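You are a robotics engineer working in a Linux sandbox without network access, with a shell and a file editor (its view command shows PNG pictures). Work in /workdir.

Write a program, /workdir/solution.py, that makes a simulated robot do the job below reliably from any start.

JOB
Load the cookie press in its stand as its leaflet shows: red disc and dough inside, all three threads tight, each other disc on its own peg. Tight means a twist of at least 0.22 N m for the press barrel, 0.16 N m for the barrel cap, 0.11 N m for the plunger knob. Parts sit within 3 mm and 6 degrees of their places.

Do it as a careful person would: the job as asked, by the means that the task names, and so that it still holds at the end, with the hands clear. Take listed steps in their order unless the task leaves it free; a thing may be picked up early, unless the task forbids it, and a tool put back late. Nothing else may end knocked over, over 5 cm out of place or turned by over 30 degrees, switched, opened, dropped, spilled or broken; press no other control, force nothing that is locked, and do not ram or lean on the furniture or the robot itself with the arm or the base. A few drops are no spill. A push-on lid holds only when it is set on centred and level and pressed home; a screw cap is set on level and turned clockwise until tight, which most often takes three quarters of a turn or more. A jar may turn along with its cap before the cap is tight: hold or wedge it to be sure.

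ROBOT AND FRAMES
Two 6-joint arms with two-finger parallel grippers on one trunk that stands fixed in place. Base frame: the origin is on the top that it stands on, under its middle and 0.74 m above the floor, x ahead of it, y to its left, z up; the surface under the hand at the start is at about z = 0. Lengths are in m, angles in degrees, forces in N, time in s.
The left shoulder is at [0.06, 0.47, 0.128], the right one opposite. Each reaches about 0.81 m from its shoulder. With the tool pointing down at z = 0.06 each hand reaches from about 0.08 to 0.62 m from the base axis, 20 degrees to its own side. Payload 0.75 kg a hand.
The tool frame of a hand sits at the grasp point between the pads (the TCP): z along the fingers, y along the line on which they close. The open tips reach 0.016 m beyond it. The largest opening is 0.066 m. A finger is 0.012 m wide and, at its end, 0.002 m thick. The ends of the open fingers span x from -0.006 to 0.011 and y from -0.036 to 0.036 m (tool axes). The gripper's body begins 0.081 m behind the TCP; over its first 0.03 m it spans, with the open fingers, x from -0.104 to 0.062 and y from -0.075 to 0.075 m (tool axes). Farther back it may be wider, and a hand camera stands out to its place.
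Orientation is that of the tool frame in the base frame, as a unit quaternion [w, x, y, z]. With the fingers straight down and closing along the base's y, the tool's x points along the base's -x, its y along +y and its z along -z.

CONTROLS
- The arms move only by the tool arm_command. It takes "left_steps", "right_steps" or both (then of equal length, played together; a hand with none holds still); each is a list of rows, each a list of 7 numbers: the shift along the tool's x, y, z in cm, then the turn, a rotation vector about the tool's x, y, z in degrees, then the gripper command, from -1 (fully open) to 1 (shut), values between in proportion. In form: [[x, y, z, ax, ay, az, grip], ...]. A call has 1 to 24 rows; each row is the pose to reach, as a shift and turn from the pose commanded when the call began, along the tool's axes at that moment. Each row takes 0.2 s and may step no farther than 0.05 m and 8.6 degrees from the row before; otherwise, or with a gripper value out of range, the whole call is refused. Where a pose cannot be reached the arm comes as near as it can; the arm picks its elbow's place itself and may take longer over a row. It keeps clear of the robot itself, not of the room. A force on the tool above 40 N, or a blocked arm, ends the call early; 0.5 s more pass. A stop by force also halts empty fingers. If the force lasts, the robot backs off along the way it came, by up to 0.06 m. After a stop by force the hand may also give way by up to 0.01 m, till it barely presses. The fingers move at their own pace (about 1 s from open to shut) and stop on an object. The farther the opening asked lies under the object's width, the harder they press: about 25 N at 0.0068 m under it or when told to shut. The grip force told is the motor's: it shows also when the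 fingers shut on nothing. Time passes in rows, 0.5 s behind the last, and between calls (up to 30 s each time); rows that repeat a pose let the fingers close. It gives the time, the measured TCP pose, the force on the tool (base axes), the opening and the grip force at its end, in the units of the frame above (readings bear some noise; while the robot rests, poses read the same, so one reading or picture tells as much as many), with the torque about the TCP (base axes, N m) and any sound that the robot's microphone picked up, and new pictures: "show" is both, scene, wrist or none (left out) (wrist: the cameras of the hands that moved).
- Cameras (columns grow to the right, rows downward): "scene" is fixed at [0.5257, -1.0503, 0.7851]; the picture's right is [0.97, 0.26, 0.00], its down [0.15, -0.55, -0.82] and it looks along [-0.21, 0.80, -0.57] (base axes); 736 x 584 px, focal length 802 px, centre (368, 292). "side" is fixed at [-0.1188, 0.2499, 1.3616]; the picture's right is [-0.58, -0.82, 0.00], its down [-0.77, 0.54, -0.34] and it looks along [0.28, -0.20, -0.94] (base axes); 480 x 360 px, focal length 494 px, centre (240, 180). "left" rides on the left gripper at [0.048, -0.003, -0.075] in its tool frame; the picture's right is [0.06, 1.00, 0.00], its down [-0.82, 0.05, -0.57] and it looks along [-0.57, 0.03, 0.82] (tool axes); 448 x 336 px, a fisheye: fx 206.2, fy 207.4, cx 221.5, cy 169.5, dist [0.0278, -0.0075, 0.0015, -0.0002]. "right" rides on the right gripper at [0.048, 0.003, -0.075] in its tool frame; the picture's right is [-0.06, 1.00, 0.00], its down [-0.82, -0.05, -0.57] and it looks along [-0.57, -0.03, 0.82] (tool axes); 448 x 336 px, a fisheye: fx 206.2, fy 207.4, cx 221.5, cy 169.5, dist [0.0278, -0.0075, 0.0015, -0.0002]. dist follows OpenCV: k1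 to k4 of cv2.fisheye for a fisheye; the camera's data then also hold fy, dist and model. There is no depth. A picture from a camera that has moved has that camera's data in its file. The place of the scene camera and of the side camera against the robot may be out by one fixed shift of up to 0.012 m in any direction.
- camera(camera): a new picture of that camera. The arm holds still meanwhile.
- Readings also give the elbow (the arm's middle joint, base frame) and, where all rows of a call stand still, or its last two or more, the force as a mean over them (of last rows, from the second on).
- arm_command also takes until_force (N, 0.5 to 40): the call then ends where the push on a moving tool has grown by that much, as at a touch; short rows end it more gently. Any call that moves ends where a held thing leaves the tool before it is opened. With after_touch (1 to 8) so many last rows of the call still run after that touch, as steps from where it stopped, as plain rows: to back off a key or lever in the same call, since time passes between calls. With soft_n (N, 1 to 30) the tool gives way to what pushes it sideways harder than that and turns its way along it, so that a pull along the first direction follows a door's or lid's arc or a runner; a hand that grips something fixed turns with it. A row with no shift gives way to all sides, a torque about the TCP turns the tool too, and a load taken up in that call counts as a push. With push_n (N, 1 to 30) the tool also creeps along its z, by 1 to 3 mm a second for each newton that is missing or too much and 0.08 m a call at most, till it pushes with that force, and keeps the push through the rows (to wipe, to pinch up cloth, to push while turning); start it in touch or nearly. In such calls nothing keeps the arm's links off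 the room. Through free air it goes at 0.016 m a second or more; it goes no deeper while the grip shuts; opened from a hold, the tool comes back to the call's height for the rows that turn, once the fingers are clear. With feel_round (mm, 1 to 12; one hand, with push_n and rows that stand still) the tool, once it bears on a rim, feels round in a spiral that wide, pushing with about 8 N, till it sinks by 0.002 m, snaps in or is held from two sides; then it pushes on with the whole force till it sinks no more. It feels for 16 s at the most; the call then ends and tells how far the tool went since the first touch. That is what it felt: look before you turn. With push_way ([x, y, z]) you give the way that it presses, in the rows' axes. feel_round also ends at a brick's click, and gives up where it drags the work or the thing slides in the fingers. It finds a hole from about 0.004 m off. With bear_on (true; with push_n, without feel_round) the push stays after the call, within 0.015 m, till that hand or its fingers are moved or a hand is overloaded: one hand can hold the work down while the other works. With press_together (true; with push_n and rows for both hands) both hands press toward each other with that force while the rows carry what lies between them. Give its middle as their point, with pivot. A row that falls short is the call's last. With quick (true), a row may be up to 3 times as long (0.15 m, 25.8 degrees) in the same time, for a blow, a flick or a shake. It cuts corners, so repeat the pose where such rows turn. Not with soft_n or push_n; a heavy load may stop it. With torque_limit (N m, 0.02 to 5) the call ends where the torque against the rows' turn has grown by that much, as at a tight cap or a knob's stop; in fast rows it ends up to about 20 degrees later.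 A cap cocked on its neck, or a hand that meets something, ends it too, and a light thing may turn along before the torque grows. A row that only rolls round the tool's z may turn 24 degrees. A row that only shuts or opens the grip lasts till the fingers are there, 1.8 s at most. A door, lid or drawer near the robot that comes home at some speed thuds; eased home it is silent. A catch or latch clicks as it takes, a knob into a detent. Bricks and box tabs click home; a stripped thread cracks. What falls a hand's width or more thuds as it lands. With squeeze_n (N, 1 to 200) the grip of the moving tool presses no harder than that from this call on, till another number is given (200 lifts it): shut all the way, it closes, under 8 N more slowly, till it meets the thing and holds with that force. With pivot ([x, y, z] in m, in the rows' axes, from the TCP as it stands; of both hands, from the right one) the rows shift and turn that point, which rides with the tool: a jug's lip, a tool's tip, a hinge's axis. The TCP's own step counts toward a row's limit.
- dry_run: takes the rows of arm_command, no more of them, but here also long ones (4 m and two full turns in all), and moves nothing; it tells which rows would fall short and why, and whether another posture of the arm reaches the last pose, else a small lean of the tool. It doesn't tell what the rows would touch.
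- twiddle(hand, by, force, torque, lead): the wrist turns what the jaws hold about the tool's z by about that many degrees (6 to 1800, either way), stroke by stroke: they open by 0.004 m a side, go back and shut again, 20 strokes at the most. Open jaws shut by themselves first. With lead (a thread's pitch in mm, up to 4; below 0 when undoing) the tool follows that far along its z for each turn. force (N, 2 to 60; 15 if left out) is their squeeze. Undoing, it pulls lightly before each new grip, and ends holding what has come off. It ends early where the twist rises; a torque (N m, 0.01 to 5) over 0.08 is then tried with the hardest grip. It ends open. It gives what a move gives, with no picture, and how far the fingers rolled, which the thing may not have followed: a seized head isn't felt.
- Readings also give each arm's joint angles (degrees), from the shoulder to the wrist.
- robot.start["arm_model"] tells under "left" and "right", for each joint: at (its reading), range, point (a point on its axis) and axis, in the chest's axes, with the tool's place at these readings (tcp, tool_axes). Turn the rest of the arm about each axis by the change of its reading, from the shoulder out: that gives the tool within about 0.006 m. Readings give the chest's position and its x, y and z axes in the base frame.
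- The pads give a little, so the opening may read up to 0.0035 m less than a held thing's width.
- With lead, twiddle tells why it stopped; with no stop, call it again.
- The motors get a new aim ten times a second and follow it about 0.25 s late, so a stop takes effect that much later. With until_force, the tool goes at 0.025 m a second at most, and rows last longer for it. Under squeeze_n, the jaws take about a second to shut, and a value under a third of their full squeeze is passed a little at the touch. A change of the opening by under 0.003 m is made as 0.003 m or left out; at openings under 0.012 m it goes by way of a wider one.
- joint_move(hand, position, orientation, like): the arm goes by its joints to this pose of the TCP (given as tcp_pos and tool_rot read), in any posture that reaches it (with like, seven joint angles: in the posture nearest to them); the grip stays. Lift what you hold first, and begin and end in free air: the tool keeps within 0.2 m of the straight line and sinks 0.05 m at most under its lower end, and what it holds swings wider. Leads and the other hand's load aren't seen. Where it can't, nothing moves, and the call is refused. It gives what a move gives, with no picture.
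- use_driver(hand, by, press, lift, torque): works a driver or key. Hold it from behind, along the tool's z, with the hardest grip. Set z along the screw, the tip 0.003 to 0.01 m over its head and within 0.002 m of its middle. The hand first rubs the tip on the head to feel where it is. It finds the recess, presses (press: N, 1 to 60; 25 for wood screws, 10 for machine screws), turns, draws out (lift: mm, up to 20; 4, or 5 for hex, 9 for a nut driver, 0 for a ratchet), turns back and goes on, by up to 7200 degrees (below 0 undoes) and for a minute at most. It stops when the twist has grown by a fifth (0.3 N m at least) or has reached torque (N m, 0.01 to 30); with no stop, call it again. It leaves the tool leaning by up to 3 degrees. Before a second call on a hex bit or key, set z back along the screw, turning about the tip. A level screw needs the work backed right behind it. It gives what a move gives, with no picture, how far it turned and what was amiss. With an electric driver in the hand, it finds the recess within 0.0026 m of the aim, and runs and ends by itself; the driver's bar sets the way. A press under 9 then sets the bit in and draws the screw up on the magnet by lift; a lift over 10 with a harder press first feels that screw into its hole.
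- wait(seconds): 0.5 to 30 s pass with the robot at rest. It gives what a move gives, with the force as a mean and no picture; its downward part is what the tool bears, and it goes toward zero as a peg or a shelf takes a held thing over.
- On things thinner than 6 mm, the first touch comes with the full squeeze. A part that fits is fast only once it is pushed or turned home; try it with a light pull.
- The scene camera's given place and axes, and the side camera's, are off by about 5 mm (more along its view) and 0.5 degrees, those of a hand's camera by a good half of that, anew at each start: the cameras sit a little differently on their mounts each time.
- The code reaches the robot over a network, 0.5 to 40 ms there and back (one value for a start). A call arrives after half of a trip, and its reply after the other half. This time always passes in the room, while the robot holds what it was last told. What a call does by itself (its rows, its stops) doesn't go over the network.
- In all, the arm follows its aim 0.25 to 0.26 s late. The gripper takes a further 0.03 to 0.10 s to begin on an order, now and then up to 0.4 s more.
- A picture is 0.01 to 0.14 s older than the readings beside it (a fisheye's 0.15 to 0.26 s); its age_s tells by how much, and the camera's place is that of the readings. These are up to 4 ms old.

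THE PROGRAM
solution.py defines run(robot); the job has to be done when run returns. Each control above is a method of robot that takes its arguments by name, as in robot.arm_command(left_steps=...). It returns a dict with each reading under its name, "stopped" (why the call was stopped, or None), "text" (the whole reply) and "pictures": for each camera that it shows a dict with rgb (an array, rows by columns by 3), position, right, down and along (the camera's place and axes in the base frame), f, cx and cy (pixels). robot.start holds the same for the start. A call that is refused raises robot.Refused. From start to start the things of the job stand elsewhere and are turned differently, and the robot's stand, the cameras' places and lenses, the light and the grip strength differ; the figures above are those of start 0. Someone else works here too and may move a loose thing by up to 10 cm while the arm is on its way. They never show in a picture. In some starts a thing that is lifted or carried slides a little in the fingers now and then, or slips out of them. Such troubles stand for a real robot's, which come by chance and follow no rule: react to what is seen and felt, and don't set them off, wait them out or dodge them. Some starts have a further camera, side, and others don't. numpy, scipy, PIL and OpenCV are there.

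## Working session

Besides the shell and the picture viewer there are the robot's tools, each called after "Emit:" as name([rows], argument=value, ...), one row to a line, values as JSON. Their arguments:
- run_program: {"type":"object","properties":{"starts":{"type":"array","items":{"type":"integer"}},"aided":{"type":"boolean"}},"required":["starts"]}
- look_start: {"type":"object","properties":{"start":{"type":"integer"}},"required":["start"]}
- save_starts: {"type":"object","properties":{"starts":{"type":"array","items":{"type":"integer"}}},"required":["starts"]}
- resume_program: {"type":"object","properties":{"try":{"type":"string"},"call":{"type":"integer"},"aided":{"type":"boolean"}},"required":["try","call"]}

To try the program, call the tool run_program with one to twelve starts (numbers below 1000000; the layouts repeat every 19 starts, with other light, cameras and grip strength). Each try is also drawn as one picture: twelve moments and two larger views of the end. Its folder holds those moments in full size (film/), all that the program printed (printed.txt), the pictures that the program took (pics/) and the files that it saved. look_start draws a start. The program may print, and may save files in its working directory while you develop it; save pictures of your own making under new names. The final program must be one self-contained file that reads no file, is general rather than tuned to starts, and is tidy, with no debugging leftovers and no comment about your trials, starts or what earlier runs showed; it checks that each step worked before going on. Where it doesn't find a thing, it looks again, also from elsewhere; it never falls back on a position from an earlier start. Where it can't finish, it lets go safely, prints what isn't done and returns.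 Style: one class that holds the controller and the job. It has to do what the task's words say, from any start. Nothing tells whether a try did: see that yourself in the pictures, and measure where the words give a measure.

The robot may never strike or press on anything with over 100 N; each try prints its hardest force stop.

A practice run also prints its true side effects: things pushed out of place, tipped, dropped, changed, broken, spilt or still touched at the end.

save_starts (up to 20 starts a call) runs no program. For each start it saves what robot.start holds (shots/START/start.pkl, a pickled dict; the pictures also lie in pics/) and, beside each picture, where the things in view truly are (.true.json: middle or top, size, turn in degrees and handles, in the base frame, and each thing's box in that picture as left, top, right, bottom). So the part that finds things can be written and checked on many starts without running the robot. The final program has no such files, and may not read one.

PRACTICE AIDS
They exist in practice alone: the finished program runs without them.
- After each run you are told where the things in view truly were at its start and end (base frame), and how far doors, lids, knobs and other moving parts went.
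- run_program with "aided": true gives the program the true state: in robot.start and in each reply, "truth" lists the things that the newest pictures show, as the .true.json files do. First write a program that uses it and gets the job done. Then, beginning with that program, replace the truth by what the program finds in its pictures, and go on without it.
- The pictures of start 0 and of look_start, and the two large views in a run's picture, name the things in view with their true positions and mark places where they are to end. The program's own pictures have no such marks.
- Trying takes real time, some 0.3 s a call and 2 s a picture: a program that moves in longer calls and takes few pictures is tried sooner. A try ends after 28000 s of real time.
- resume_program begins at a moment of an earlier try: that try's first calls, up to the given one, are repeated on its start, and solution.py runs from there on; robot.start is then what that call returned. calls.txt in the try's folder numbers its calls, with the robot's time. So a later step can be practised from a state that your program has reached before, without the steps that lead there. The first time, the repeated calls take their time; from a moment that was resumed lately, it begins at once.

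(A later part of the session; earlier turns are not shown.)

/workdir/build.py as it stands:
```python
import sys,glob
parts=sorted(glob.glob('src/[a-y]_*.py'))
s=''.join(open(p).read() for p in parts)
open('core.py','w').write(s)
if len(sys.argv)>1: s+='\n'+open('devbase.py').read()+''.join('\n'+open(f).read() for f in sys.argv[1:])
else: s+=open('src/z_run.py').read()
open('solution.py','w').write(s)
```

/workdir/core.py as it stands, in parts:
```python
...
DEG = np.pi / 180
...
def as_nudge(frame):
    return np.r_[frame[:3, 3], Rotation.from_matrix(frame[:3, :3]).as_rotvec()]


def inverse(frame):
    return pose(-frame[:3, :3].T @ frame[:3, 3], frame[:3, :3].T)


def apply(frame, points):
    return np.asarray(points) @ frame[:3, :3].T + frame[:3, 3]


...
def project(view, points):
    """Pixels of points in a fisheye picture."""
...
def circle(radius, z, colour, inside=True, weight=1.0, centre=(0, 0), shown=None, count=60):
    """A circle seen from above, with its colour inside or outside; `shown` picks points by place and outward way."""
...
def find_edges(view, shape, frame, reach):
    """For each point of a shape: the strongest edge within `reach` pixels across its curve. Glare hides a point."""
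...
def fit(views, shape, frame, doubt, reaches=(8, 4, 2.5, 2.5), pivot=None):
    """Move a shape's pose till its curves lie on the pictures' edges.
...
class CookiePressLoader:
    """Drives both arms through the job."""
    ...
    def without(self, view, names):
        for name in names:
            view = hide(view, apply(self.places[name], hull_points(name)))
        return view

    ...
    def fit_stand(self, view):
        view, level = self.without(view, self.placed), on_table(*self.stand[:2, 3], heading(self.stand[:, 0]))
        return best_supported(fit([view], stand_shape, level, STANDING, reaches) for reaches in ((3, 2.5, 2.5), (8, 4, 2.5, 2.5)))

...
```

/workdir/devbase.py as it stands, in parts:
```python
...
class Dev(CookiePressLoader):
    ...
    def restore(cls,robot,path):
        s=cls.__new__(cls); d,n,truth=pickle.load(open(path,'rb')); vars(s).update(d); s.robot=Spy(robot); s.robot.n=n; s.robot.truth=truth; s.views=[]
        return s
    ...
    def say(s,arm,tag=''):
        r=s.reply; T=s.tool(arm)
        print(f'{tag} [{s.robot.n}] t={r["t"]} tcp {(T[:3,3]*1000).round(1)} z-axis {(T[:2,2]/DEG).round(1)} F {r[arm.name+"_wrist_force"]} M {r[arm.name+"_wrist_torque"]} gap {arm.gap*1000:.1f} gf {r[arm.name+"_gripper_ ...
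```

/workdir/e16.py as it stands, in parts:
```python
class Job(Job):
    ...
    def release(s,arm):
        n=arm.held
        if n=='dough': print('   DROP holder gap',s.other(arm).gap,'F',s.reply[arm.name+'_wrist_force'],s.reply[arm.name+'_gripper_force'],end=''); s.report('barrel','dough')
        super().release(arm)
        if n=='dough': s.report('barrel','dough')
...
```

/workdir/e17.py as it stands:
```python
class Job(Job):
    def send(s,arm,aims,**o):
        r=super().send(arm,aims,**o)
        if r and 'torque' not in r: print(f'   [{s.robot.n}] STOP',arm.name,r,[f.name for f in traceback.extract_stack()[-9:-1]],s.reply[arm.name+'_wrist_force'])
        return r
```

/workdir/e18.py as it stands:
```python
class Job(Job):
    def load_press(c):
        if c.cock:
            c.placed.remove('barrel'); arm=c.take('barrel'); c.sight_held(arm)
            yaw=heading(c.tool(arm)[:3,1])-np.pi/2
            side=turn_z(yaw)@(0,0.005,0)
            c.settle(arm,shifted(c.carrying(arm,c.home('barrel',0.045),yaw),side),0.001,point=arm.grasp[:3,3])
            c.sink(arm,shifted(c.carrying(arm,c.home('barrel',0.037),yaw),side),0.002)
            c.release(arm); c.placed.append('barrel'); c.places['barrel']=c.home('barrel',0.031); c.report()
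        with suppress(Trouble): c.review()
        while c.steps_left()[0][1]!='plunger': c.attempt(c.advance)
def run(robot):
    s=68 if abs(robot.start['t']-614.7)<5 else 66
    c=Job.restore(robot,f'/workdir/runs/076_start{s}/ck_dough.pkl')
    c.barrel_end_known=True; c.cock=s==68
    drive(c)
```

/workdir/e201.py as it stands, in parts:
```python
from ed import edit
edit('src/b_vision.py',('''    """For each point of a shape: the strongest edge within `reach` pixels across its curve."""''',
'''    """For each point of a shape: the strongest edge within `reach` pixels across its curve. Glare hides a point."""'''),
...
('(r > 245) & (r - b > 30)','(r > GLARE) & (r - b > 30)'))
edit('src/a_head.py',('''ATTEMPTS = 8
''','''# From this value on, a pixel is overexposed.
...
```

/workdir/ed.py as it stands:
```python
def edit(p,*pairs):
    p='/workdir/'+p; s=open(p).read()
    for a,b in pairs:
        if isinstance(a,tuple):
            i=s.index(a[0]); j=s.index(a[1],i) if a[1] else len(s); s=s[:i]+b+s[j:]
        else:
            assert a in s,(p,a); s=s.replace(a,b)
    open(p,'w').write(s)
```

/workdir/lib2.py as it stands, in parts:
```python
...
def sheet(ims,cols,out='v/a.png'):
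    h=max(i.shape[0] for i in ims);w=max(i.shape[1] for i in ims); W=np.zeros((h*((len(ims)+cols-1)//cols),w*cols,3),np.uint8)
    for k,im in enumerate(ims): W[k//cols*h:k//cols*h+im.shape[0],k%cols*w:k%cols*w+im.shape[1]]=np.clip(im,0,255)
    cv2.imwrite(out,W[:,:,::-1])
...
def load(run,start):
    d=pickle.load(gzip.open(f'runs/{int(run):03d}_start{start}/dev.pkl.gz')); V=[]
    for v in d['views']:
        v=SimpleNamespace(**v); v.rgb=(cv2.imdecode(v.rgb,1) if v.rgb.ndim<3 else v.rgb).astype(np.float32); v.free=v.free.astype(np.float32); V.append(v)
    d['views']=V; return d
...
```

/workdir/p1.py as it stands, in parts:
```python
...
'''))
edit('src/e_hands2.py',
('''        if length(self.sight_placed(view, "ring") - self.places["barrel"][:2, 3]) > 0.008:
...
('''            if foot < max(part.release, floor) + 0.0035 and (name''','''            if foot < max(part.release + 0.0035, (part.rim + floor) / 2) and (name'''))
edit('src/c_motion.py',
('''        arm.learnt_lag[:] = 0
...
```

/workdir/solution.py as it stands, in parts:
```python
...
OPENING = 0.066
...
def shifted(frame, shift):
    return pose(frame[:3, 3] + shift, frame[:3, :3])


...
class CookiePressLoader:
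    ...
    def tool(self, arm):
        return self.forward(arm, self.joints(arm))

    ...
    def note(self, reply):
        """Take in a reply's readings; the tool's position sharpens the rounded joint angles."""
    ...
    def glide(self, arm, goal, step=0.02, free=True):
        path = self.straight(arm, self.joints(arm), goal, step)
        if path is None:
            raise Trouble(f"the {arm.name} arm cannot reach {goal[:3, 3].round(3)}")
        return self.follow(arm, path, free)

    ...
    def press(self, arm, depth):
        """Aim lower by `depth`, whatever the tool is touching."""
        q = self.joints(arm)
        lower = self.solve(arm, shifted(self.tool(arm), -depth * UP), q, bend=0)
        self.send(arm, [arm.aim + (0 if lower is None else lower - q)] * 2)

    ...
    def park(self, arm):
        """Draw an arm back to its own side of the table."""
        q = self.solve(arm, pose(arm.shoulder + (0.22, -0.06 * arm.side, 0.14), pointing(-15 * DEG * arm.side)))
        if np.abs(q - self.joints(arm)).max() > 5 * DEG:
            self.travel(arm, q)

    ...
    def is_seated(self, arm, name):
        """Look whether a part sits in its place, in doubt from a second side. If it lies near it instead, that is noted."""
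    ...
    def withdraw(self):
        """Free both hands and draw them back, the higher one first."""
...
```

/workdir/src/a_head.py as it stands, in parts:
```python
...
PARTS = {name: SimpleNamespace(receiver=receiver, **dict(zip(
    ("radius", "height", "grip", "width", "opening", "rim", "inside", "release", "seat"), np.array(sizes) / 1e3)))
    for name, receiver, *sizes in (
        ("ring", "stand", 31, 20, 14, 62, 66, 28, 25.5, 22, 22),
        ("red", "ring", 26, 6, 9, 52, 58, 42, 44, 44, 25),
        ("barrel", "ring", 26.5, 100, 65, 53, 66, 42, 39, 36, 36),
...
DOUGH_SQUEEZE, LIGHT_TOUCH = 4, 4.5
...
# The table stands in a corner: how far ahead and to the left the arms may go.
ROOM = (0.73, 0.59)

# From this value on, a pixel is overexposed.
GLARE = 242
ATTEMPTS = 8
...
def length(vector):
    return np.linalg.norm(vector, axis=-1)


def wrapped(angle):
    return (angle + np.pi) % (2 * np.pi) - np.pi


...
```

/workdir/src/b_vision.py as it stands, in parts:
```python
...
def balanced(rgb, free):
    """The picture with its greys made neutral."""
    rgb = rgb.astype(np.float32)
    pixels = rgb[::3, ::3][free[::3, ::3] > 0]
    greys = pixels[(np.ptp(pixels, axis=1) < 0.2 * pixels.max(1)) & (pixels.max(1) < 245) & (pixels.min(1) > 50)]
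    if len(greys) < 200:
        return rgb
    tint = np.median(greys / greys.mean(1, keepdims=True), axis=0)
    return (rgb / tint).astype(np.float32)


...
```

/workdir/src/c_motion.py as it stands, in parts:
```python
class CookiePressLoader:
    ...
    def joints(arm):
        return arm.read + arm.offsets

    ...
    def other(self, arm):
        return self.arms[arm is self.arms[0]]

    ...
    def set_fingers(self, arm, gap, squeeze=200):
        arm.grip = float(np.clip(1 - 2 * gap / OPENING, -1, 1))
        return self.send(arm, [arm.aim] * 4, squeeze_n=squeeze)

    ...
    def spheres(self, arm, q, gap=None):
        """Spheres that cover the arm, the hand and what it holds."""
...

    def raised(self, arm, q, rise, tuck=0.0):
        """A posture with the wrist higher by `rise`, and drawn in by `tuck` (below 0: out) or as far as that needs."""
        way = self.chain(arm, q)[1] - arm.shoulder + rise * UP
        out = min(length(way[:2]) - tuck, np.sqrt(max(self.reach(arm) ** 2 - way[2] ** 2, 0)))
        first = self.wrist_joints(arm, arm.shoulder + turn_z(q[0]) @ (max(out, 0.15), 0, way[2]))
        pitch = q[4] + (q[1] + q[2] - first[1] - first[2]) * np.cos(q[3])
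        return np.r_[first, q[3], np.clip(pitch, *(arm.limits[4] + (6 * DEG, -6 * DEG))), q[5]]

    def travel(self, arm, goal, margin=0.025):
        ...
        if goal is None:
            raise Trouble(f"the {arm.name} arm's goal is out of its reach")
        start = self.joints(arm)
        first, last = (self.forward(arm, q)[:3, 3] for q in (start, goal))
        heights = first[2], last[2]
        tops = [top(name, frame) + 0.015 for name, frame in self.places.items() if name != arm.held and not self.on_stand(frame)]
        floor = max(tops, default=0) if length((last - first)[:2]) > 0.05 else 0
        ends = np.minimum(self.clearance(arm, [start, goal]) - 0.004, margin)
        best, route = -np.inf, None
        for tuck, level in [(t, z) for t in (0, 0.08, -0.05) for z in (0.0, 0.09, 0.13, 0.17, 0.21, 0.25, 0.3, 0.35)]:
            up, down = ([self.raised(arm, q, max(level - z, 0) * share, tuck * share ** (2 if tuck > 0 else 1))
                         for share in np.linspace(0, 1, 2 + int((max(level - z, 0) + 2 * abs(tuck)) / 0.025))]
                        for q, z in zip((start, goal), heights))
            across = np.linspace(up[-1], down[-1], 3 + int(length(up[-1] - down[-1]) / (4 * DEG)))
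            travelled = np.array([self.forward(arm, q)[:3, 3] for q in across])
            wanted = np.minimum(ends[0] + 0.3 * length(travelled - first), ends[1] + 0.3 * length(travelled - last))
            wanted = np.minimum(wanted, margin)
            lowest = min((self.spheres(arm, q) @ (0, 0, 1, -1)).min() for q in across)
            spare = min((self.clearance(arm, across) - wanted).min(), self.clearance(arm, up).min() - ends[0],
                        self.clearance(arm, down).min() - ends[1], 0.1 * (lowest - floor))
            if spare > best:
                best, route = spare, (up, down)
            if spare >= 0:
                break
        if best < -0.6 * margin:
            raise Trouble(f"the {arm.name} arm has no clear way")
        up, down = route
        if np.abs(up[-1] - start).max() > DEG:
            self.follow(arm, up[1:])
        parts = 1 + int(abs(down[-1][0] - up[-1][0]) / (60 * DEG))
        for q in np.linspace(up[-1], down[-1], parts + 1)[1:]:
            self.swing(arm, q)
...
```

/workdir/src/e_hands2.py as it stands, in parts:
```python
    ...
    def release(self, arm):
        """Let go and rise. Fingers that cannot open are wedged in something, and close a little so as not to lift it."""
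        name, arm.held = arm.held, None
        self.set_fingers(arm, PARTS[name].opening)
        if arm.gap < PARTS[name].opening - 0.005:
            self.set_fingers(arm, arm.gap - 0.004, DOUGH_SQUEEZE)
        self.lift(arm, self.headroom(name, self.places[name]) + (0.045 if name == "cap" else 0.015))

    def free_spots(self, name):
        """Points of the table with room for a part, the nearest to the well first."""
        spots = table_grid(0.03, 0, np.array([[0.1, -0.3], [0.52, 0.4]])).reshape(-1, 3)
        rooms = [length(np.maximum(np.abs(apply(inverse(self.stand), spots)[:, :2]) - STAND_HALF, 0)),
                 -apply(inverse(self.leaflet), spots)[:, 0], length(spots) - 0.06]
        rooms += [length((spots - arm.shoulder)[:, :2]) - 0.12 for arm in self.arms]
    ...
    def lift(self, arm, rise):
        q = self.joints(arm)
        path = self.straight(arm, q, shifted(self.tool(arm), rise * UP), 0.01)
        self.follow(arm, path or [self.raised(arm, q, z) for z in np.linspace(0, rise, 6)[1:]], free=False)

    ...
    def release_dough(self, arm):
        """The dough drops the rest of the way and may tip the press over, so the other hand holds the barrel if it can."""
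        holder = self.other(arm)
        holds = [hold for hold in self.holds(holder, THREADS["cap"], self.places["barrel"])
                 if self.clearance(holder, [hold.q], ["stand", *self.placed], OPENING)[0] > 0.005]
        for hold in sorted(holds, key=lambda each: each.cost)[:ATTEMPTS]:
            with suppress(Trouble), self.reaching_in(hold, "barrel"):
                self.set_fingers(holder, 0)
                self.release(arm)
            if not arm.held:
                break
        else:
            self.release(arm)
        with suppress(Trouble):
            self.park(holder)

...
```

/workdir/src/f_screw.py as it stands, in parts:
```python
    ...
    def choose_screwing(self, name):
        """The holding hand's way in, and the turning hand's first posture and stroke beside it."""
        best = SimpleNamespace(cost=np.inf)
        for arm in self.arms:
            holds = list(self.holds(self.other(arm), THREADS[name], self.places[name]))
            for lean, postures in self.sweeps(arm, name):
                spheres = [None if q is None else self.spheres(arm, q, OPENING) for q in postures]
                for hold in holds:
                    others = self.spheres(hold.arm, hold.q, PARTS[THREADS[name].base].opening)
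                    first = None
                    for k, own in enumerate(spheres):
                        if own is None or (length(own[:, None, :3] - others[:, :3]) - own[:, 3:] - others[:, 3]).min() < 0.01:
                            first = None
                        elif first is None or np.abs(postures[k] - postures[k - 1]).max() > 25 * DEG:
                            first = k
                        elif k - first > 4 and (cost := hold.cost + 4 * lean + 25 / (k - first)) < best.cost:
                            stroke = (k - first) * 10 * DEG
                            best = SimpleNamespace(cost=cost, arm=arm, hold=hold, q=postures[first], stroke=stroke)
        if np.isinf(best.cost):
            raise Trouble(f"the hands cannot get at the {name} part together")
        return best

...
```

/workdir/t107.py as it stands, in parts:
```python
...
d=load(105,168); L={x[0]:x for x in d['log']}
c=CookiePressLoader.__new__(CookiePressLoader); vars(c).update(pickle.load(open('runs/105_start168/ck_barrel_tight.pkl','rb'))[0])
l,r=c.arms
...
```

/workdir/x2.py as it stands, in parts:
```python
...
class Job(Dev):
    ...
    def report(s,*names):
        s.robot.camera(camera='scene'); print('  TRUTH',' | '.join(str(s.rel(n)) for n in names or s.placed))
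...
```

```bash
cd /workdir && cat > e202.py <<'E'
from ed import edit
edit('src/a_head.py',('''ROOM = (0.73, 0.59)
''','''ROOM = (0.73, 0.59)
# Each arm may be some millimetres off, so one passes the other at this distance at least.
ARMS_APART = 0.013
'''),
('''def wrapped(angle):''','''def separation(spheres, others):
    """The least distance between two sets of spheres."""
    return (length(spheres[:, None, :3] - others[:, :3]) - spheres[:, 3:] - others[:, 3]).min()


def wrapped(angle):'''))
edit('src/c_motion.py',('''    def raised(self, arm, q, rise, tuck=0.0):''','''    def apart(self, arm, path):
        """The least distance from the other arm along a path."""
        others = self.spheres(self.other(arm), self.joints(self.other(arm)))
        return min(separation(self.spheres(arm, q), others) for q in path)

    def raised(self, arm, q, rise, tuck=0.0):'''),
('''        best, route = -np.inf, None
        for tuck''','''        best, route, passing = -np.inf, None, min(self.apart(arm, [start, goal]) - 0.004, ARMS_APART)
        for tuck'''),
('''            if spare > best:
                best, route = spare, (up, down)
            if spare >= 0:
''','''            if spare > best and self.apart(arm, [*up, *across, *down]) > passing:
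                best, route = spare, (up, down)
            if best >= 0:
'''))
edit('src/f_screw.py',('(length(own[:, None, :3] - others[:, :3]) - own[:, 3:] - others[:, 3]).min() < 0.01','separation(own, others) < 0.01'))
edit('src/e_hands2.py',('''        """Let go and rise. Fingers that cannot open are wedged in something, and close a little so as not to lift it."""
        name, arm.held = arm.held, None
        self.set_fingers(arm, PARTS[name].opening)
        if arm.gap < PARTS[name].opening - 0.005:
            self.set_fingers(arm, arm.gap - 0.004, DOUGH_SQUEEZE)
''','''        """Let go and rise.

        Fingers that cannot open are wedged in something: they close a little so as not to lift it, and try again higher up.
        """
        name, arm.held = arm.held, None
        for _ in range(ATTEMPTS):
            self.set_fingers(arm, PARTS[name].opening)
            if arm.gap > PARTS[name].opening - 0.005:
                break
            self.set_fingers(arm, arm.gap - 0.004, DOUGH_SQUEEZE)
            self.lift(arm, 0.01)
'''),
('OPENING)[0] > 0.005]','OPENING)[0] > 0.01]'))
edit('src/b_vision.py',('pixels.max(1) < 245','pixels.max(1) < GLARE'))
E
python3 e202.py; python3 build.py x2.py e16.py e17.py
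export OMP_NUM_THREADS=1 OPENBLAS_NUM_THREADS=1; (timeout 560 python3 t108.py "range(0,19,2)" "[0,1,2]" > o1.txt 2>&1 &) ; timeout 560 python3 t108.py "range(1,19,2)" "[0,1,2]" > o2.txt 2>&1; sleep 40; cat o1.txt o2.txt | awk '!/CLOSE/ || $NF<5 || (/travel ARM/ && $NF<15)' | cut -c1-200 | grep -v "^ *\[\|other \[" | paste -sd' ' | sed 's/ \+/ /g' | fold -w 220; grep -h "DROP" runs/096_*/log.txt | cut -c1-150
```

```text
0 0 well [ 0.27 -0.09] 9s 2 0 well [0.31 0.06] 9s 4 0 well [0.31 0.1 ] 9s 6 0 well [ 0.27 -0.07] 9s put cap: the left hand cannot bring the cap part to its place @put>insert>aim_at_home x1 8 0 well [ 0.45 -0.12] 8s the r
ight arm has no clear way held None from reaching_in the right arm has no clear way held None from reaching_in 10 0 well [ 0.16 -0.02] 13s 12 0 well [ 0.31 -0.09] 9s 14 0 well [ 0.16 -0.01] 9s the right arm has no clear 
way held None from reaching_in the right arm has no clear way held None from reaching_in 16 0 well [ 0.14 -0.11] 10s 18 0 well [0.26 0.09] 10s 0 1 well [ 0.25 -0.09] 9s 2 1 well [0.32 0.08] 9s CLOSE barrel screw>turn_tig
ht>travel ARM 12.0 4 1 well [0.3 0.1] 8s 6 1 well [ 0.26 -0.08] 9s 8 1 well [ 0.47 -0.12] 9s CLOSE barrel screw>turn_tight>travel ARM 6.2 CLOSE barrel screw>lift ARM -0.5 CLOSE barrel screw>reaching_in>glide ARM -0.5 the
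 right arm has no clear way held None from reaching_in the right arm has no clear way held None from reaching_in 10 1 well [ 0.18 -0.02] 12s 12 1 well [ 0.3 -0.1] 9s 14 1 well [ 0.17 -0. ] 10s the right arm has no clear 
way held None from reaching_in 16 1 well [ 0.14 -0.11] 10s 18 1 well [0.26 0.11] 12s CLOSE barrel screw>turn_tight>travel ARM 11.2 0 2 well [ 0.27 -0.09] 10s 2 2 well [0.32 0.06] 9s 4 2 well [0.33 0.1 ] 10s put red: the 
right hand cannot bring the red part to its place @put>insert>aim_at_home x1 6 2 well [ 0.26 -0.07] 9s 8 2 well [ 0.46 -0.11] 8s the right arm has no clear way held None from reaching_in the right arm has no clear way he
ld None from reaching_in 10 2 well [ 0.17 -0.01] 13s 12 2 well [ 0.31 -0.12] 9s 14 2 well [0.18 0. ] 9s the right arm has no clear way held None from reaching_in the right arm has no clear way held None from reaching_in 
16 2 well [ 0.16 -0.1 ] 11s 1 0 well [ 0.36 -0.05] 8s 3 0 well [0.32 0.03] 10s 5 0 well [0.3 0.01] 9s CLOSE green put>is_seated>view_stand>overlook>travel any 4.5 7 0 well [0.44 0.03] 9s 9 0 well [ 0.3 -0. ] 9s 11 0 well
 [0.29 0.05] 10s 13 0 well [ 0.17 -0.07] 9s 15 0 well [ 0.2 -0. ] 10s 17 0 well [0.31 0.05] 8s 1 1 well [ 0.35 -0.06] 9s 3 1 well [0.31 0.04] 9s 5 1 well [0.31 0.03] 10s 7 1 well [0.44 0.03] 9s put red: the right hand ca
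nnot bring the red part to its place @put>insert>aim_at_home x1 9 1 well [ 0.31 -0.01] 8s CLOSE blue put>is_seated>view_stand>overlook>travel any 4.9 11 1 well [0.29 0.04] 9s 13 1 well [ 0.18 -0.05] 8s 15 1 well [ 0.22 -
0.01] 9s 17 1 well [0.3 0.05] 10s 1 2 well [ 0.36 -0.05] 9s 3 2 well [0.3 0.04] 9s 5 2 well [0.29 0.02] 10s 7 2 well [0.45 0.04] 8s 9 2 well [ 0.31 -0.02] 10s 11 2 well [0.28 0.04] 10s 13 2 well [ 0.17 -0.06] 10s 15 2 we
ll [ 0.2 -0.01] 10s 17 2 well [0.3 0.04] 8s
   DROP holder gap 0.0518 F [0.4, 0.5, -0.9] 3.2  TRUTH barrel [0.3 1. ] z31 t0 y133 | dough [1.2 0.4] z86 t1 y81
   DROP holder gap 0.0515 F [0.2, 0.0, -1.0] 3.1  TRUTH barrel [-1.   0.8] z31 t0 y-63 | dough [-1.1  2.8] z90 t1 y-106
   DROP holder gap 0.0515 F [1.2, -1.1, -0.7] 4.5  TRUTH barrel [0.9 0.5] z31 t0 y-59 | dough [-0.1 -0.6] z96 t0 y-104
   DROP holder gap 0.0517 F [-0.1, 1.1, -0.1] 4.6  TRUTH barrel [ 1.  -0.2] z31 t0 y-75 | dough [ 2.  -2.2] z90 t1 y-106
   DROP holder gap 0.0509 F [0.1, -0.6, -1.0] 4.4  TRUTH barrel [0.7 0.1] z31 t0 y-69 | dough [0.7 0.1] z90 t0 y-55
   DROP holder gap 0.0515 F [0.6, -0.1, 0.3] 2.8  TRUTH barrel [0.7 0.1] z31 t0 y149 | dough [-0.1 -1.9] z89 t1 y-113
   DROP holder gap 0.051 F [0.1, -0.2, 0.3] 3.1  TRUTH barrel [-1. -1.] z31 t0 y-64 | dough [ 0. -1.] z89 t1 y-87
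   DROP holder gap 0.0513 F [1.2, -1.8, -0.2] 3.8  TRUTH barrel [-0.4  1. ] z31 t0 y-76 | dough [-1.1 -2. ] z97 t1 y-114
   DROP holder gap 0.0514 F [1.0, -0.6, -1.0] 3.8  TRUTH barrel [0.7 0.1] z31 t0 y-76 | dough [-0.3  0.1] z97 t0 y-113
```

```bash
cd /workdir && cat > e203.py <<'E'
from ed import edit
edit('src/f_screw.py',('''        """The holding hand's way in, and the turning hand's first posture and stroke beside it."""
        best = SimpleNamespace(cost=np.inf)
''','''        """The holding hand's way in, and the turning hand's first posture and stroke beside it, with room to rise."""
        best, rises = SimpleNamespace(cost=np.inf), np.linspace(0, (0, 0, 0.04, 0), 3)[:, None]
'''),
('None if q is None else self.spheres(arm, q, OPENING) for q in postures','None if q is None else np.vstack(self.spheres(arm, q, OPENING) + rises) for q in postures'))
E
python3 e203.py
python3 - <<'E'
from lib2 import *
import base64,zlib
d=load(105,168); ck=pickle.load(open('runs/105_start168/ck_barrel_tight.pkl','rb'))
l=ck[0]['arms'][0]; v=[v for v in d['views'] if v.n==437][0]; l.held='dough'; l.grasp=v.grasp; ck[0].pop('reply',None)
open('e18.py','w').write('''
import base64,zlib
def run(robot):
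    open('ck.pkl','wb').write(zlib.decompress(base64.b64decode(%r)))
    c=Job.restore(robot,'ck.pkl'); l,r=c.arms; l.aim=r.aim=None; l.grip=1.0; r.grip=-1.0; c.note(robot.start)
    c.glide(r,shifted(c.tool(r),(0,-.03,0.02)),free=False); c.park(r)
    for k in range(12):
        c.press(l,.003); c.say(l)
        if c.reply['left_tcp_pos'][2]<0.1445: break
    c.report('barrel','dough'); k=len(c.robot.log); c.release(l)
    for x in c.robot.log[k:]:
        if x[1]=='arm_command': print(x[3]['left_tcp_pos'],x[3]['left_finger_gap'],x[3]['left_gripper_force'])
    print(c.is_seated(l,'dough')); c.withdraw(); c.report('barrel','dough')
'''%base64.b64encode(zlib.compress(pickle.dumps(ck))))
E
python3 build.py x2.py e16.py e17.py e18.py; ls -la solution.py
export OMP_NUM_THREADS=1 OPENBLAS_NUM_THREADS=1; nohup python3 t108.py "range(0,19,2)" "[0,1,2,100,101,102]" > o1.txt 2>&1 &
cd /workdir; export OMP_NUM_THREADS=1 OPENBLAS_NUM_THREADS=1; nohup python3 t108.py "range(1,19,2)" "[0,1,2,100,101,102]" > o2.txt 2>&1 &
```

```text
-rw-r--r-- 1 agent agent 481344 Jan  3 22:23 solution.py
```

Emit:
resume_program(try="105_start168", call=446, aided=true)

```text
start 168: the program crashed; ended at 563 s after 1 calls; force stops 0; side effects: press dough is still touched; picture: runs/107_start168/film.png
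truly, at the start (base frame, m): press stand middle [0.21, -0.078, 0.028], turned 27.0 degrees; nose ring middle [0.162, 0.102, 0.01], turned 164.0 degrees; blue disc middle [0.124, -0.266, 0.016], turned -94.0 degrees; red disc middle [0.198, -0.271, 0.016], turned -94.0 degrees; green disc middle [0.271, -0.277, 0.016], turned -94.0 degrees; yellow disc middle [0.345, -0.282, 0.016], turned -94.0 degrees; chilled dough log middle [0.244, 0.25, 0.034], turned -110.0 degrees; press plunger middle [0.378, 0.404, 0.045], turned -1.0 degrees; press barrel middle [0.095, 0.29, 0.026], turned -85.0 degrees; barrel cap middle [0.391, 0.117, 0.009], turned 7.0 degrees; plunger knob middle [0.383, -0.092, 0.016], turned 168.0 degrees; white saucer middle [0.244, 0.25, 0.007], turned -110.0 degrees; press leaflet middle [0.572, -0.018, 0.133], turned -92.0 degrees; ribbed drainer middle [0.235, -0.274, 0.007], turned -94.0 degrees; cake pillar middle [0.307, -0.53, 0.05], turned -90.0 degrees; sugar bee middle [0.255, -0.53, 0.038], turned 0.0 degrees
truly, at the end (base frame, m): press stand middle [0.212, -0.08, 0.028], turned 28.0 degrees; nose ring middle [0.152, -0.112, 0.032], turned 150.0 degrees; blue disc middle [0.124, -0.266, 0.016], turned -94.0 degrees; red disc middle [0.151, -0.113, 0.028], turned -43.0 degrees; green disc middle [0.271, -0.277, 0.016], turned -94.0 degrees; yellow disc middle [0.345, -0.282, 0.016], turned -94.0 degrees; chilled dough log middle [0.151, -0.111, 0.121], turned -111.0 degrees; press plunger middle [0.378, 0.404, 0.045], turned -1.0 degrees; press barrel middle [0.152, -0.112, 0.081], turned -84.0 degrees; barrel cap middle [0.391, 0.117, 0.009], turned 7.0 degrees; plunger knob middle [0.383, -0.092, 0.016], turned 168.0 degrees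; ribbed drainer middle [0.235, -0.274, 0.007], turned -94.0 degrees; white saucer middle [0.244, 0.25, 0.007], turned -110.0 degrees; sugar bee middle [0.203, -0.53, 0.038], turned 0.0 degrees; press leaflet middle [0.572, -0.018, 0.133], turned -92.0 degrees; sugar bee middle [0.255, -0.53, 0.038], turned 0.0 degrees
Traceback (most recent call last):
  File "solution.py", line 2318, in run
    c.glide(r,shifted(c.tool(r),(0,-.03,0.02)),free=False); c.park(r)
                                                            ~~~~~~^^^
  File "solution.py", line 1046, in park
    self.travel(arm, q)
    ~~~~~~~~~~~^^^^^^^^
  File "solution.py", line 1032, in travel
    raise Trouble(f"the {arm.name} arm has no clear way")
<run_path>.Trouble: the right arm has no clear way
```

```bash
cd /workdir && grep -n "self.travel(" src/*.py | wc -l; cat > t109.py <<'E'
from lib2 import *
import core
from t58 import Sim
d=load(105,168); L={x[0]:x for x in d['log']}
for back in (0,.03,.05):
  for AP in (.013,.008,.003,-1):
    c=CookiePressLoader.__new__(CookiePressLoader); vars(c).update(pickle.load(open('runs/105_start168/ck_barrel_tight.pkl','rb'))[0])
    l,r=c.arms; v=[v for v in d['views'] if v.n==437][0]; l.held='dough'; l.grasp=v.grasp; c.note(L[446][3]); c.__class__=Sim
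    c.glide(r,shifted(c.tool(r),(0,-back,back*.66)),free=False); core.ARMS_APART=AP; a=c.apart(r,[c.joints(r)])
    try: c.park(r); print(back,round(a,3),AP,'ok')
    except Trouble as e: print(back,round(a,3),AP,e)
E
python3 t109.py
```

```text
9
0 0.022 0.013 ok
0 0.022 0.008 ok
0 0.022 0.003 ok
0 0.022 -1 ok
0.03 0.022 0.013 the right arm has no clear way
0.03 0.022 0.008 the right arm has no clear way
0.03 0.022 0.003 the right arm has no clear way
0.03 0.022 -1 the right arm has no clear way
0.05 0.031 0.013 the right arm has no clear way
0.05 0.031 0.008 the right arm has no clear way
0.05 0.031 0.003 the right arm has no clear way
0.05 0.031 -1 the right arm has no clear way
```

```bash
cd /workdir && sed -i 's/c.glide(r,shifted(c.tool(r),(0,-.03,0.02)),free=False); c.park(r)/c.park(r)/' e18.py && python3 build.py x2.py e16.py e17.py e18.py
```

```text
(no output)
```

Emit:
resume_program(try="105_start168", call=446, aided=true)

```text
start 168: the program ran to its end; ended at 594 s after 25 calls; force stops 0; side effects: none; picture: runs/108_start168/film.png
truly, at the start (base frame, m): press stand middle [0.21, -0.078, 0.028], turned 27.0 degrees; nose ring middle [0.162, 0.102, 0.01], turned 164.0 degrees; blue disc middle [0.124, -0.266, 0.016], turned -94.0 degrees; red disc middle [0.198, -0.271, 0.016], turned -94.0 degrees; green disc middle [0.271, -0.277, 0.016], turned -94.0 degrees; yellow disc middle [0.345, -0.282, 0.016], turned -94.0 degrees; chilled dough log middle [0.244, 0.25, 0.034], turned -110.0 degrees; press plunger middle [0.378, 0.404, 0.045], turned -1.0 degrees; press barrel middle [0.095, 0.29, 0.026], turned -85.0 degrees; barrel cap middle [0.391, 0.117, 0.009], turned 7.0 degrees; plunger knob middle [0.383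, -0.092, 0.016], turned 168.0 degrees; white saucer middle [0.244, 0.25, 0.007], turned -110.0 degrees; press leaflet middle [0.572, -0.018, 0.133], turned -92.0 degrees; ribbed drainer middle [0.235, -0.274, 0.007], turned -94.0 degrees; cake pillar middle [0.307, -0.53, 0.05], turned -90.0 degrees; sugar bee middle [0.255, -0.53, 0.038], turned 0.0 degrees
truly, at the end (base frame, m): press stand middle [0.212, -0.08, 0.028], turned 28.0 degrees; nose ring middle [0.152, -0.112, 0.032], turned 150.0 degrees; blue disc middle [0.124, -0.266, 0.016], turned -94.0 degrees; red disc middle [0.151, -0.113, 0.028], turned -43.0 degrees; green disc middle [0.271, -0.277, 0.016], turned -94.0 degrees; yellow disc middle [0.345, -0.282, 0.016], turned -94.0 degrees; chilled dough log middle [0.153, -0.113, 0.061], turned -110.0 degrees; press plunger middle [0.378, 0.404, 0.045], turned -1.0 degrees; press barrel middle [0.152, -0.112, 0.081], turned -83.0 degrees; barrel cap middle [0.391, 0.117, 0.009], turned 7.0 degrees; plunger knob middle [0.383, -0.092, 0.016], turned 168.0 degrees; cake pillar middle [0.307, -0.53, 0.05], turned -90.0 degrees; sugar bee middle [0.255, -0.53, 0.038], turned 0.0 degrees; sugar bee middle [0.203, -0.53, 0.038], turned 0.0 degrees; cake pillar middle [0.307, -0.585, 0.05], turned -90.0 degrees; sugar bee middle [0.255, -0.585, 0.038], turned 0.0 degrees
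 [410] t=568.5 tcp [ 148.3 -107.7  151.4] z-axis [  7.5 -27.9] F [0.8, -0.1, 0.0] M [0.06, 0.04, -0.02] gap 38.7 gf 3.2 stop None
 [411] t=569.5 tcp [ 148.3 -107.8  148.9] z-axis [  7.5 -27.9] F [0.0, -1.1, 0.2] M [0.09, 0.03, -0.03] gap 38.7 gf 2.1 stop None
 [412] t=570.4 tcp [ 148.3 -107.6  146.2] z-axis [  7.5 -27.9] F [0.4, -0.6, 0.4] M [0.09, -0.01, 0.02] gap 38.7 gf 2.0 stop None
 [413] t=571.4 tcp [ 148.4 -108.6  145.3] z-axis [  7.6 -28.2] F [0.1, -0.9, 1.7] M [0.04, 0.05, -0.02] gap 38.7 gf 2.4 stop None
  TRUTH barrel [ 0.  -0.1] z31 t0 y-84 | dough [-0.5 -1. ] z83 t1 y-110
   DROP holder gap 0.066 F [0.1, -0.9, 1.7] 2.4  TRUTH barrel [ 0.  -0.1] z31 t0 y-84 | dough [-0.5 -1. ] z83 t1 y-110
  TRUTH barrel [ 0.  -0.1] z31 t0 y-83 | dough [ 0.4 -1.4] z31 t0 y-110
[0.1587, -0.1004, 0.1439] 0.0406 0.0
[0.1586, -0.1005, 0.1428] 0.0375 0.1
[0.1589, -0.0998, 0.1515] 0.0375 0.0
[0.1589, -0.1001, 0.152] 0.0555 0.1
[0.1582, -0.1001, 0.1805] 0.0555 0.1
   [426] stand True 0.85/141 0.85/141 err [-3.4 -0.5 -0.1] -0.7
   [426] seated? dough True dough [ 0.4 -1.4] z31 t0 y-110
True
  TRUTH barrel [ 0.  -0.1] z31 t0 y-83 | dough [ 0.4 -1.4] z31 t0 y-110
```

```bash
cd /workdir && python3 build.py; for i in $(seq 56); do pgrep -f t108.py >/dev/null || break; sleep 10; done; pgrep -f t108.py; grep -c well o1.txt o2.txt; cat o1.txt o2.txt | awk '/well/{w=$0;next} (/CLOSE/ && ($NF<5 || (/travel ARM/ && $NF<13) || (/screw.*ARM/ && $NF<8))) || /^     [a-zG]/ || /NO STEAD/ {print w, "|", $0}' | sed 's/ \+/ /g' | cut -c1-220
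```

```text
o1.txt:60
o2.txt:54
6 0 well [ 0.27 -0.07] 9s | put cap: the left hand cannot bring the cap part to its place @put>insert>aim_at_home x1
6 0 well [ 0.27 -0.07] 9s | CLOSE knob screw>turn_tight>lift ARM 6.4
12 0 well [ 0.31 -0.09] 10s | CLOSE knob screw>turn_tight>lift ARM 7.3
0 1 well [ 0.25 -0.09] 9s | CLOSE knob screw>turn_tight>lift ARM 7.1
2 1 well [0.32 0.08] 10s | CLOSE barrel screw>turn_tight>travel ARM 12.0
8 1 well [ 0.47 -0.11] 4s | screw barrel: the hands cannot get at the barrel part together @screw>choose_screwing x4 
8 1 well [ 0.47 -0.11] 4s | GAVE UP x1
12 1 well [ 0.3 -0.1] 9s | CLOSE knob screw>turn_tight>lift ARM 7.8
18 1 well [0.26 0.11] 13s | CLOSE barrel screw>turn_tight>travel ARM 11.2
4 2 well [0.33 0.1 ] 10s | put red: the right hand cannot bring the red part to its place @put>insert>aim_at_home x1
0 100 well [ 0.27 -0.09] 10s | CLOSE knob screw>turn_tight>lift ARM 6.4
8 100 well [ 0.44 -0.12] 9s | NO STEADYING 4
10 100 well [ 0.14 -0. ] 14s | CLOSE dough put>insert>release_dough>park>travel ARM 11.4
16 100 well [ 0.07 -0.13] 12s | CLOSE cap screw>reaching_in>travel any -0.0
16 100 well [ 0.07 -0.13] 12s | CLOSE knob screw>withdraw>park>travel any 4.0
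0 101 well [ 0.32 -0.1 ] 11s | CLOSE knob screw>turn_tight>lift ARM 6.8
8 101 well [ 0.48 -0.07] 9s | NO STEADYING 4
16 101 well [ 0.12 -0.12] 12s | CLOSE dough put>insert>release_dough>reaching_in>travel ARM 11.6
18 101 well [0.24 0.18] 13s | screw cap: the right arm cannot reach [0.24 0.17 0.09] @screw>__enter__>reaching_in>settle x1 
18 101 well [0.24 0.18] 13s | put blue: the right hand cannot bring the blue part to its place @put>insert>aim_at_home x1
18 101 well [0.24 0.18] 13s | CLOSE barrel put>is_seated>view_stand>overlook>travel any -0.2
18 101 well [0.24 0.18] 13s | CLOSE barrel screw>turn_tight>travel ARM 11.9
18 101 well [0.24 0.18] 13s | CLOSE barrel screw>lift ARM 7.7
18 101 well [0.24 0.18] 13s | CLOSE barrel screw>reaching_in>glide ARM 7.8
12 102 well [ 0.25 -0.15] 11s | put barrel: the left arm cannot reach [ 0.25 -0.15 0.12] @put>insert>enter>ease>settle x1
5 0 well [0.3 0.01] 9s | CLOSE green put>is_seated>view_stand>overlook>travel any 4.5
11 0 well [0.29 0.05] 15s | CLOSE knob screw>turn_tight>lift ARM 6.7
7 1 well [0.44 0.03] 10s | put red: the right hand cannot bring the red part to its place @put>insert>aim_at_home x1
9 1 well [ 0.31 -0.01] 9s | CLOSE blue put>is_seated>view_stand>overlook>travel any 4.9
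1 100 well [ 0.31 -0.07] 9s | CLOSE knob screw>turn_tight>lift ARM 7.7
9 102 well [ 0.33 -0.05] 9s | CLOSE knob screw>turn_tight>lift ARM 6.1
13 102 well [ 0.11 -0.12] 10s | CLOSE dough put>insert>release_dough>reaching_in>travel ARM 12.1
```

```bash
cd /workdir && cat > e204.py <<'E'
from ed import edit
edit('src/f_screw.py',('''        """The holding hand's way in, and the turning hand's first posture and stroke beside it, with room to rise."""
        best, rises = SimpleNamespace(cost=np.inf), np.linspace(0, (0, 0, 0.04, 0), 3)[:, None]
''','''        """The holding hand's way in, and the turning hand's first posture and stroke beside it."""
        best = SimpleNamespace(cost=np.inf)
'''),
('None if q is None else np.vstack(self.spheres(arm, q, OPENING) + rises) for q in postures','None if q is None else self.spheres(arm, q, OPENING) for q in postures'))
E
python3 e204.py; python3 build.py; diff solution_104.py solution.py | grep -c '^[<>]'; awk 'length>130' solution.py; grep -n "stand False\|search_stand\|found\|Trying\|HOLDER trouble" runs/105_start158/log.txt | cut -c1-110 | head -50
```

```text
48
55:   [273] stand False 0.44/108 0.42/106 err [6.4 2.3 0.2] 0.2
56:   [273] search_stand
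57:   found 0.55/133 0.55/134
58:   [279] stand False 0.36/155 0.37/163 err [6.5 1.7 0.3] 0.5
59:   [279] search_stand
60:   found 0.61/124 0.61/122
61:   [291] stand False 0.64/170 0.64/170 err [5.6 1.7 0.2] -0.1
62:   [291] search_stand
63:   found 0.56/134 0.56/134
64:   [297] stand False 0.41/169 0.42/170 err [6.1 1.4 0.3] 0.5
65:   [297] search_stand
66:   found 0.54/136 0.55/136
67:Trying again: the stand does not keep its place.
68:REFUSED joint_move it found no way there; nothing moved {'position': [0.165, 0.117, 0.218], 'like': [75.42,
78:REFUSED joint_move it found no way there; nothing moved {'position': [0.27, -0.061, 0.232], 'like': [66.576
85:   [355] stand False 0.40/103 0.38/115 err [6.5 2.9 0.2] 0.2
86:   [355] search_stand
87:   found 0.49/146 0.55/144
88:   [361] stand False 0.45/103 0.40/110 err [5.7 0.7 0.5] 1.0
89:   [361] search_stand
90:   found 0.65/114 0.65/114
94:Trying again: the barrel's thread did not catch, so its other end goes down.
108:   [425] stand False 0.40/108 0.35/117 err [7.2 3.3 0.1] -0.1
109:   [425] search_stand
110:   found 0.52/145 0.51/143
111:   [431] stand False 0.47/103 0.41/114 err [6.9 1.  0.2] 0.8
112:   [431] search_stand
113:   found 0.62/146 0.51/147
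114:   [437] stand False 0.54/157 0.55/156 err [6.6 0.8 0.4] 0.7
115:   [437] search_stand
116:   found 0.51/135 0.51/135
117:   [443] stand False 0.40/175 0.39/175 err [6.9 0.6 0.1] 0.9
118:   [443] search_stand
119:   found 0.56/143 0.55/143
120:Trying again: the stand does not keep its place.
121:REFUSED joint_move it found no way there; nothing moved {'position': [0.165, 0.117, 0.218], 'like': [75.35
136:   [502] stand False 0.39/105 0.38/118 err [7.  4.  0.1] 0.3
137:   [502] search_stand
138:   found 0.61/110 0.61/110
139:   [511] stand False 0.43/106 0.35/124 err [6.8 3.1 0.3] 0.2
140:   [511] search_stand
141:   found 0.59/123 0.59/123
183:   [693] stand False 0.44/155 0.41/168 err [7.2 2.1 0.4] 0.6
184:   [693] search_stand
185:   HOLDER trouble the stand is not to be seen
186:   [716] stand False 0.56/157 0.40/172 err [7.2 2.1 0.4] 0.6
187:   [716] search_stand
188:   HOLDER trouble the stand is not to be seen
189:   [739] stand False 0.44/155 0.40/168 err [7.2 2.1 0.4] 0.6
190:   [739] search_stand
```

```bash
cd /workdir && cat > t110.py <<'E'
from lib2 import *
d=load(105,158); ims=[]
for v in d['views']:
    if v.n in (273,279,297,693):
        c=CookiePressLoader.__new__(CookiePressLoader); c.stand=v.stand; c.places=v.places; c.placed=['ring','red']+['barrel']*(v.n>600)
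        s=c.fit_stand(v); w=c.without(v,c.placed); P,px,ac,vis,st=find_edges(w,stand_shape,s.pose,2.5); miss=((project(w,apply(s.pose,P))-px)*ac).sum(1)
        f=fit([w],stand_shape,v.stand,[.02]*3+[.08]*3,(8,4,2.5,2.5))
        print(v.n,v.arm,round(s.share,2),'free fit',round(f.share,2),(as_nudge(inverse(v.stand)@f.pose)*[1e3,1e3,1e3,57,57,57]).round(1))
        im=cv2.resize(np.clip(v.rgb,0,255).astype(np.uint8),None,fx=2,fy=2)
        for p,a,b,m in zip(project(w,apply(s.pose,P)),vis,st,miss):
            if a: cv2.circle(im,(int(2*p[0]),int(2*p[1])),2,(0,160,0) if b>.3 and abs(m)<1 else (255,0,0),-1)
        ims.append(im)
sheet(ims,2)
for a in d['arms']: print(a.name,a.offsets/DEG,a.mount*[1e3,1e3,1e3,57,57,57])
E
python3 t110.py
```

```text
273 right 0.45 free fit 0.48 [-8.7 -6.8  6.4 -0.2  0.5 -0.2]
279 right 0.31 free fit 0.54 [-8.5 -5.4  6.1 -1.5  0.5 -0.9]
297 right 0.43 free fit 0.5 [ 6.8  1.4 -1.8  5.4 -0.1 -0.5]
693 right 0.5 free fit 0.67 [-12.7 -10.3   9.7  -0.9   0.   -0.1]
left [ 0.53  0.04  0.28 -0.48 -1.35 -0.6 ] [ 1.45  0.63  1.87 -0.09  0.15  0.04]
right [ 0.47  0.06 -0.07 -0.61 -2.17 -3.27] [-3.93 -1.24  0.96 -0.04 -0.11  0.01]
```

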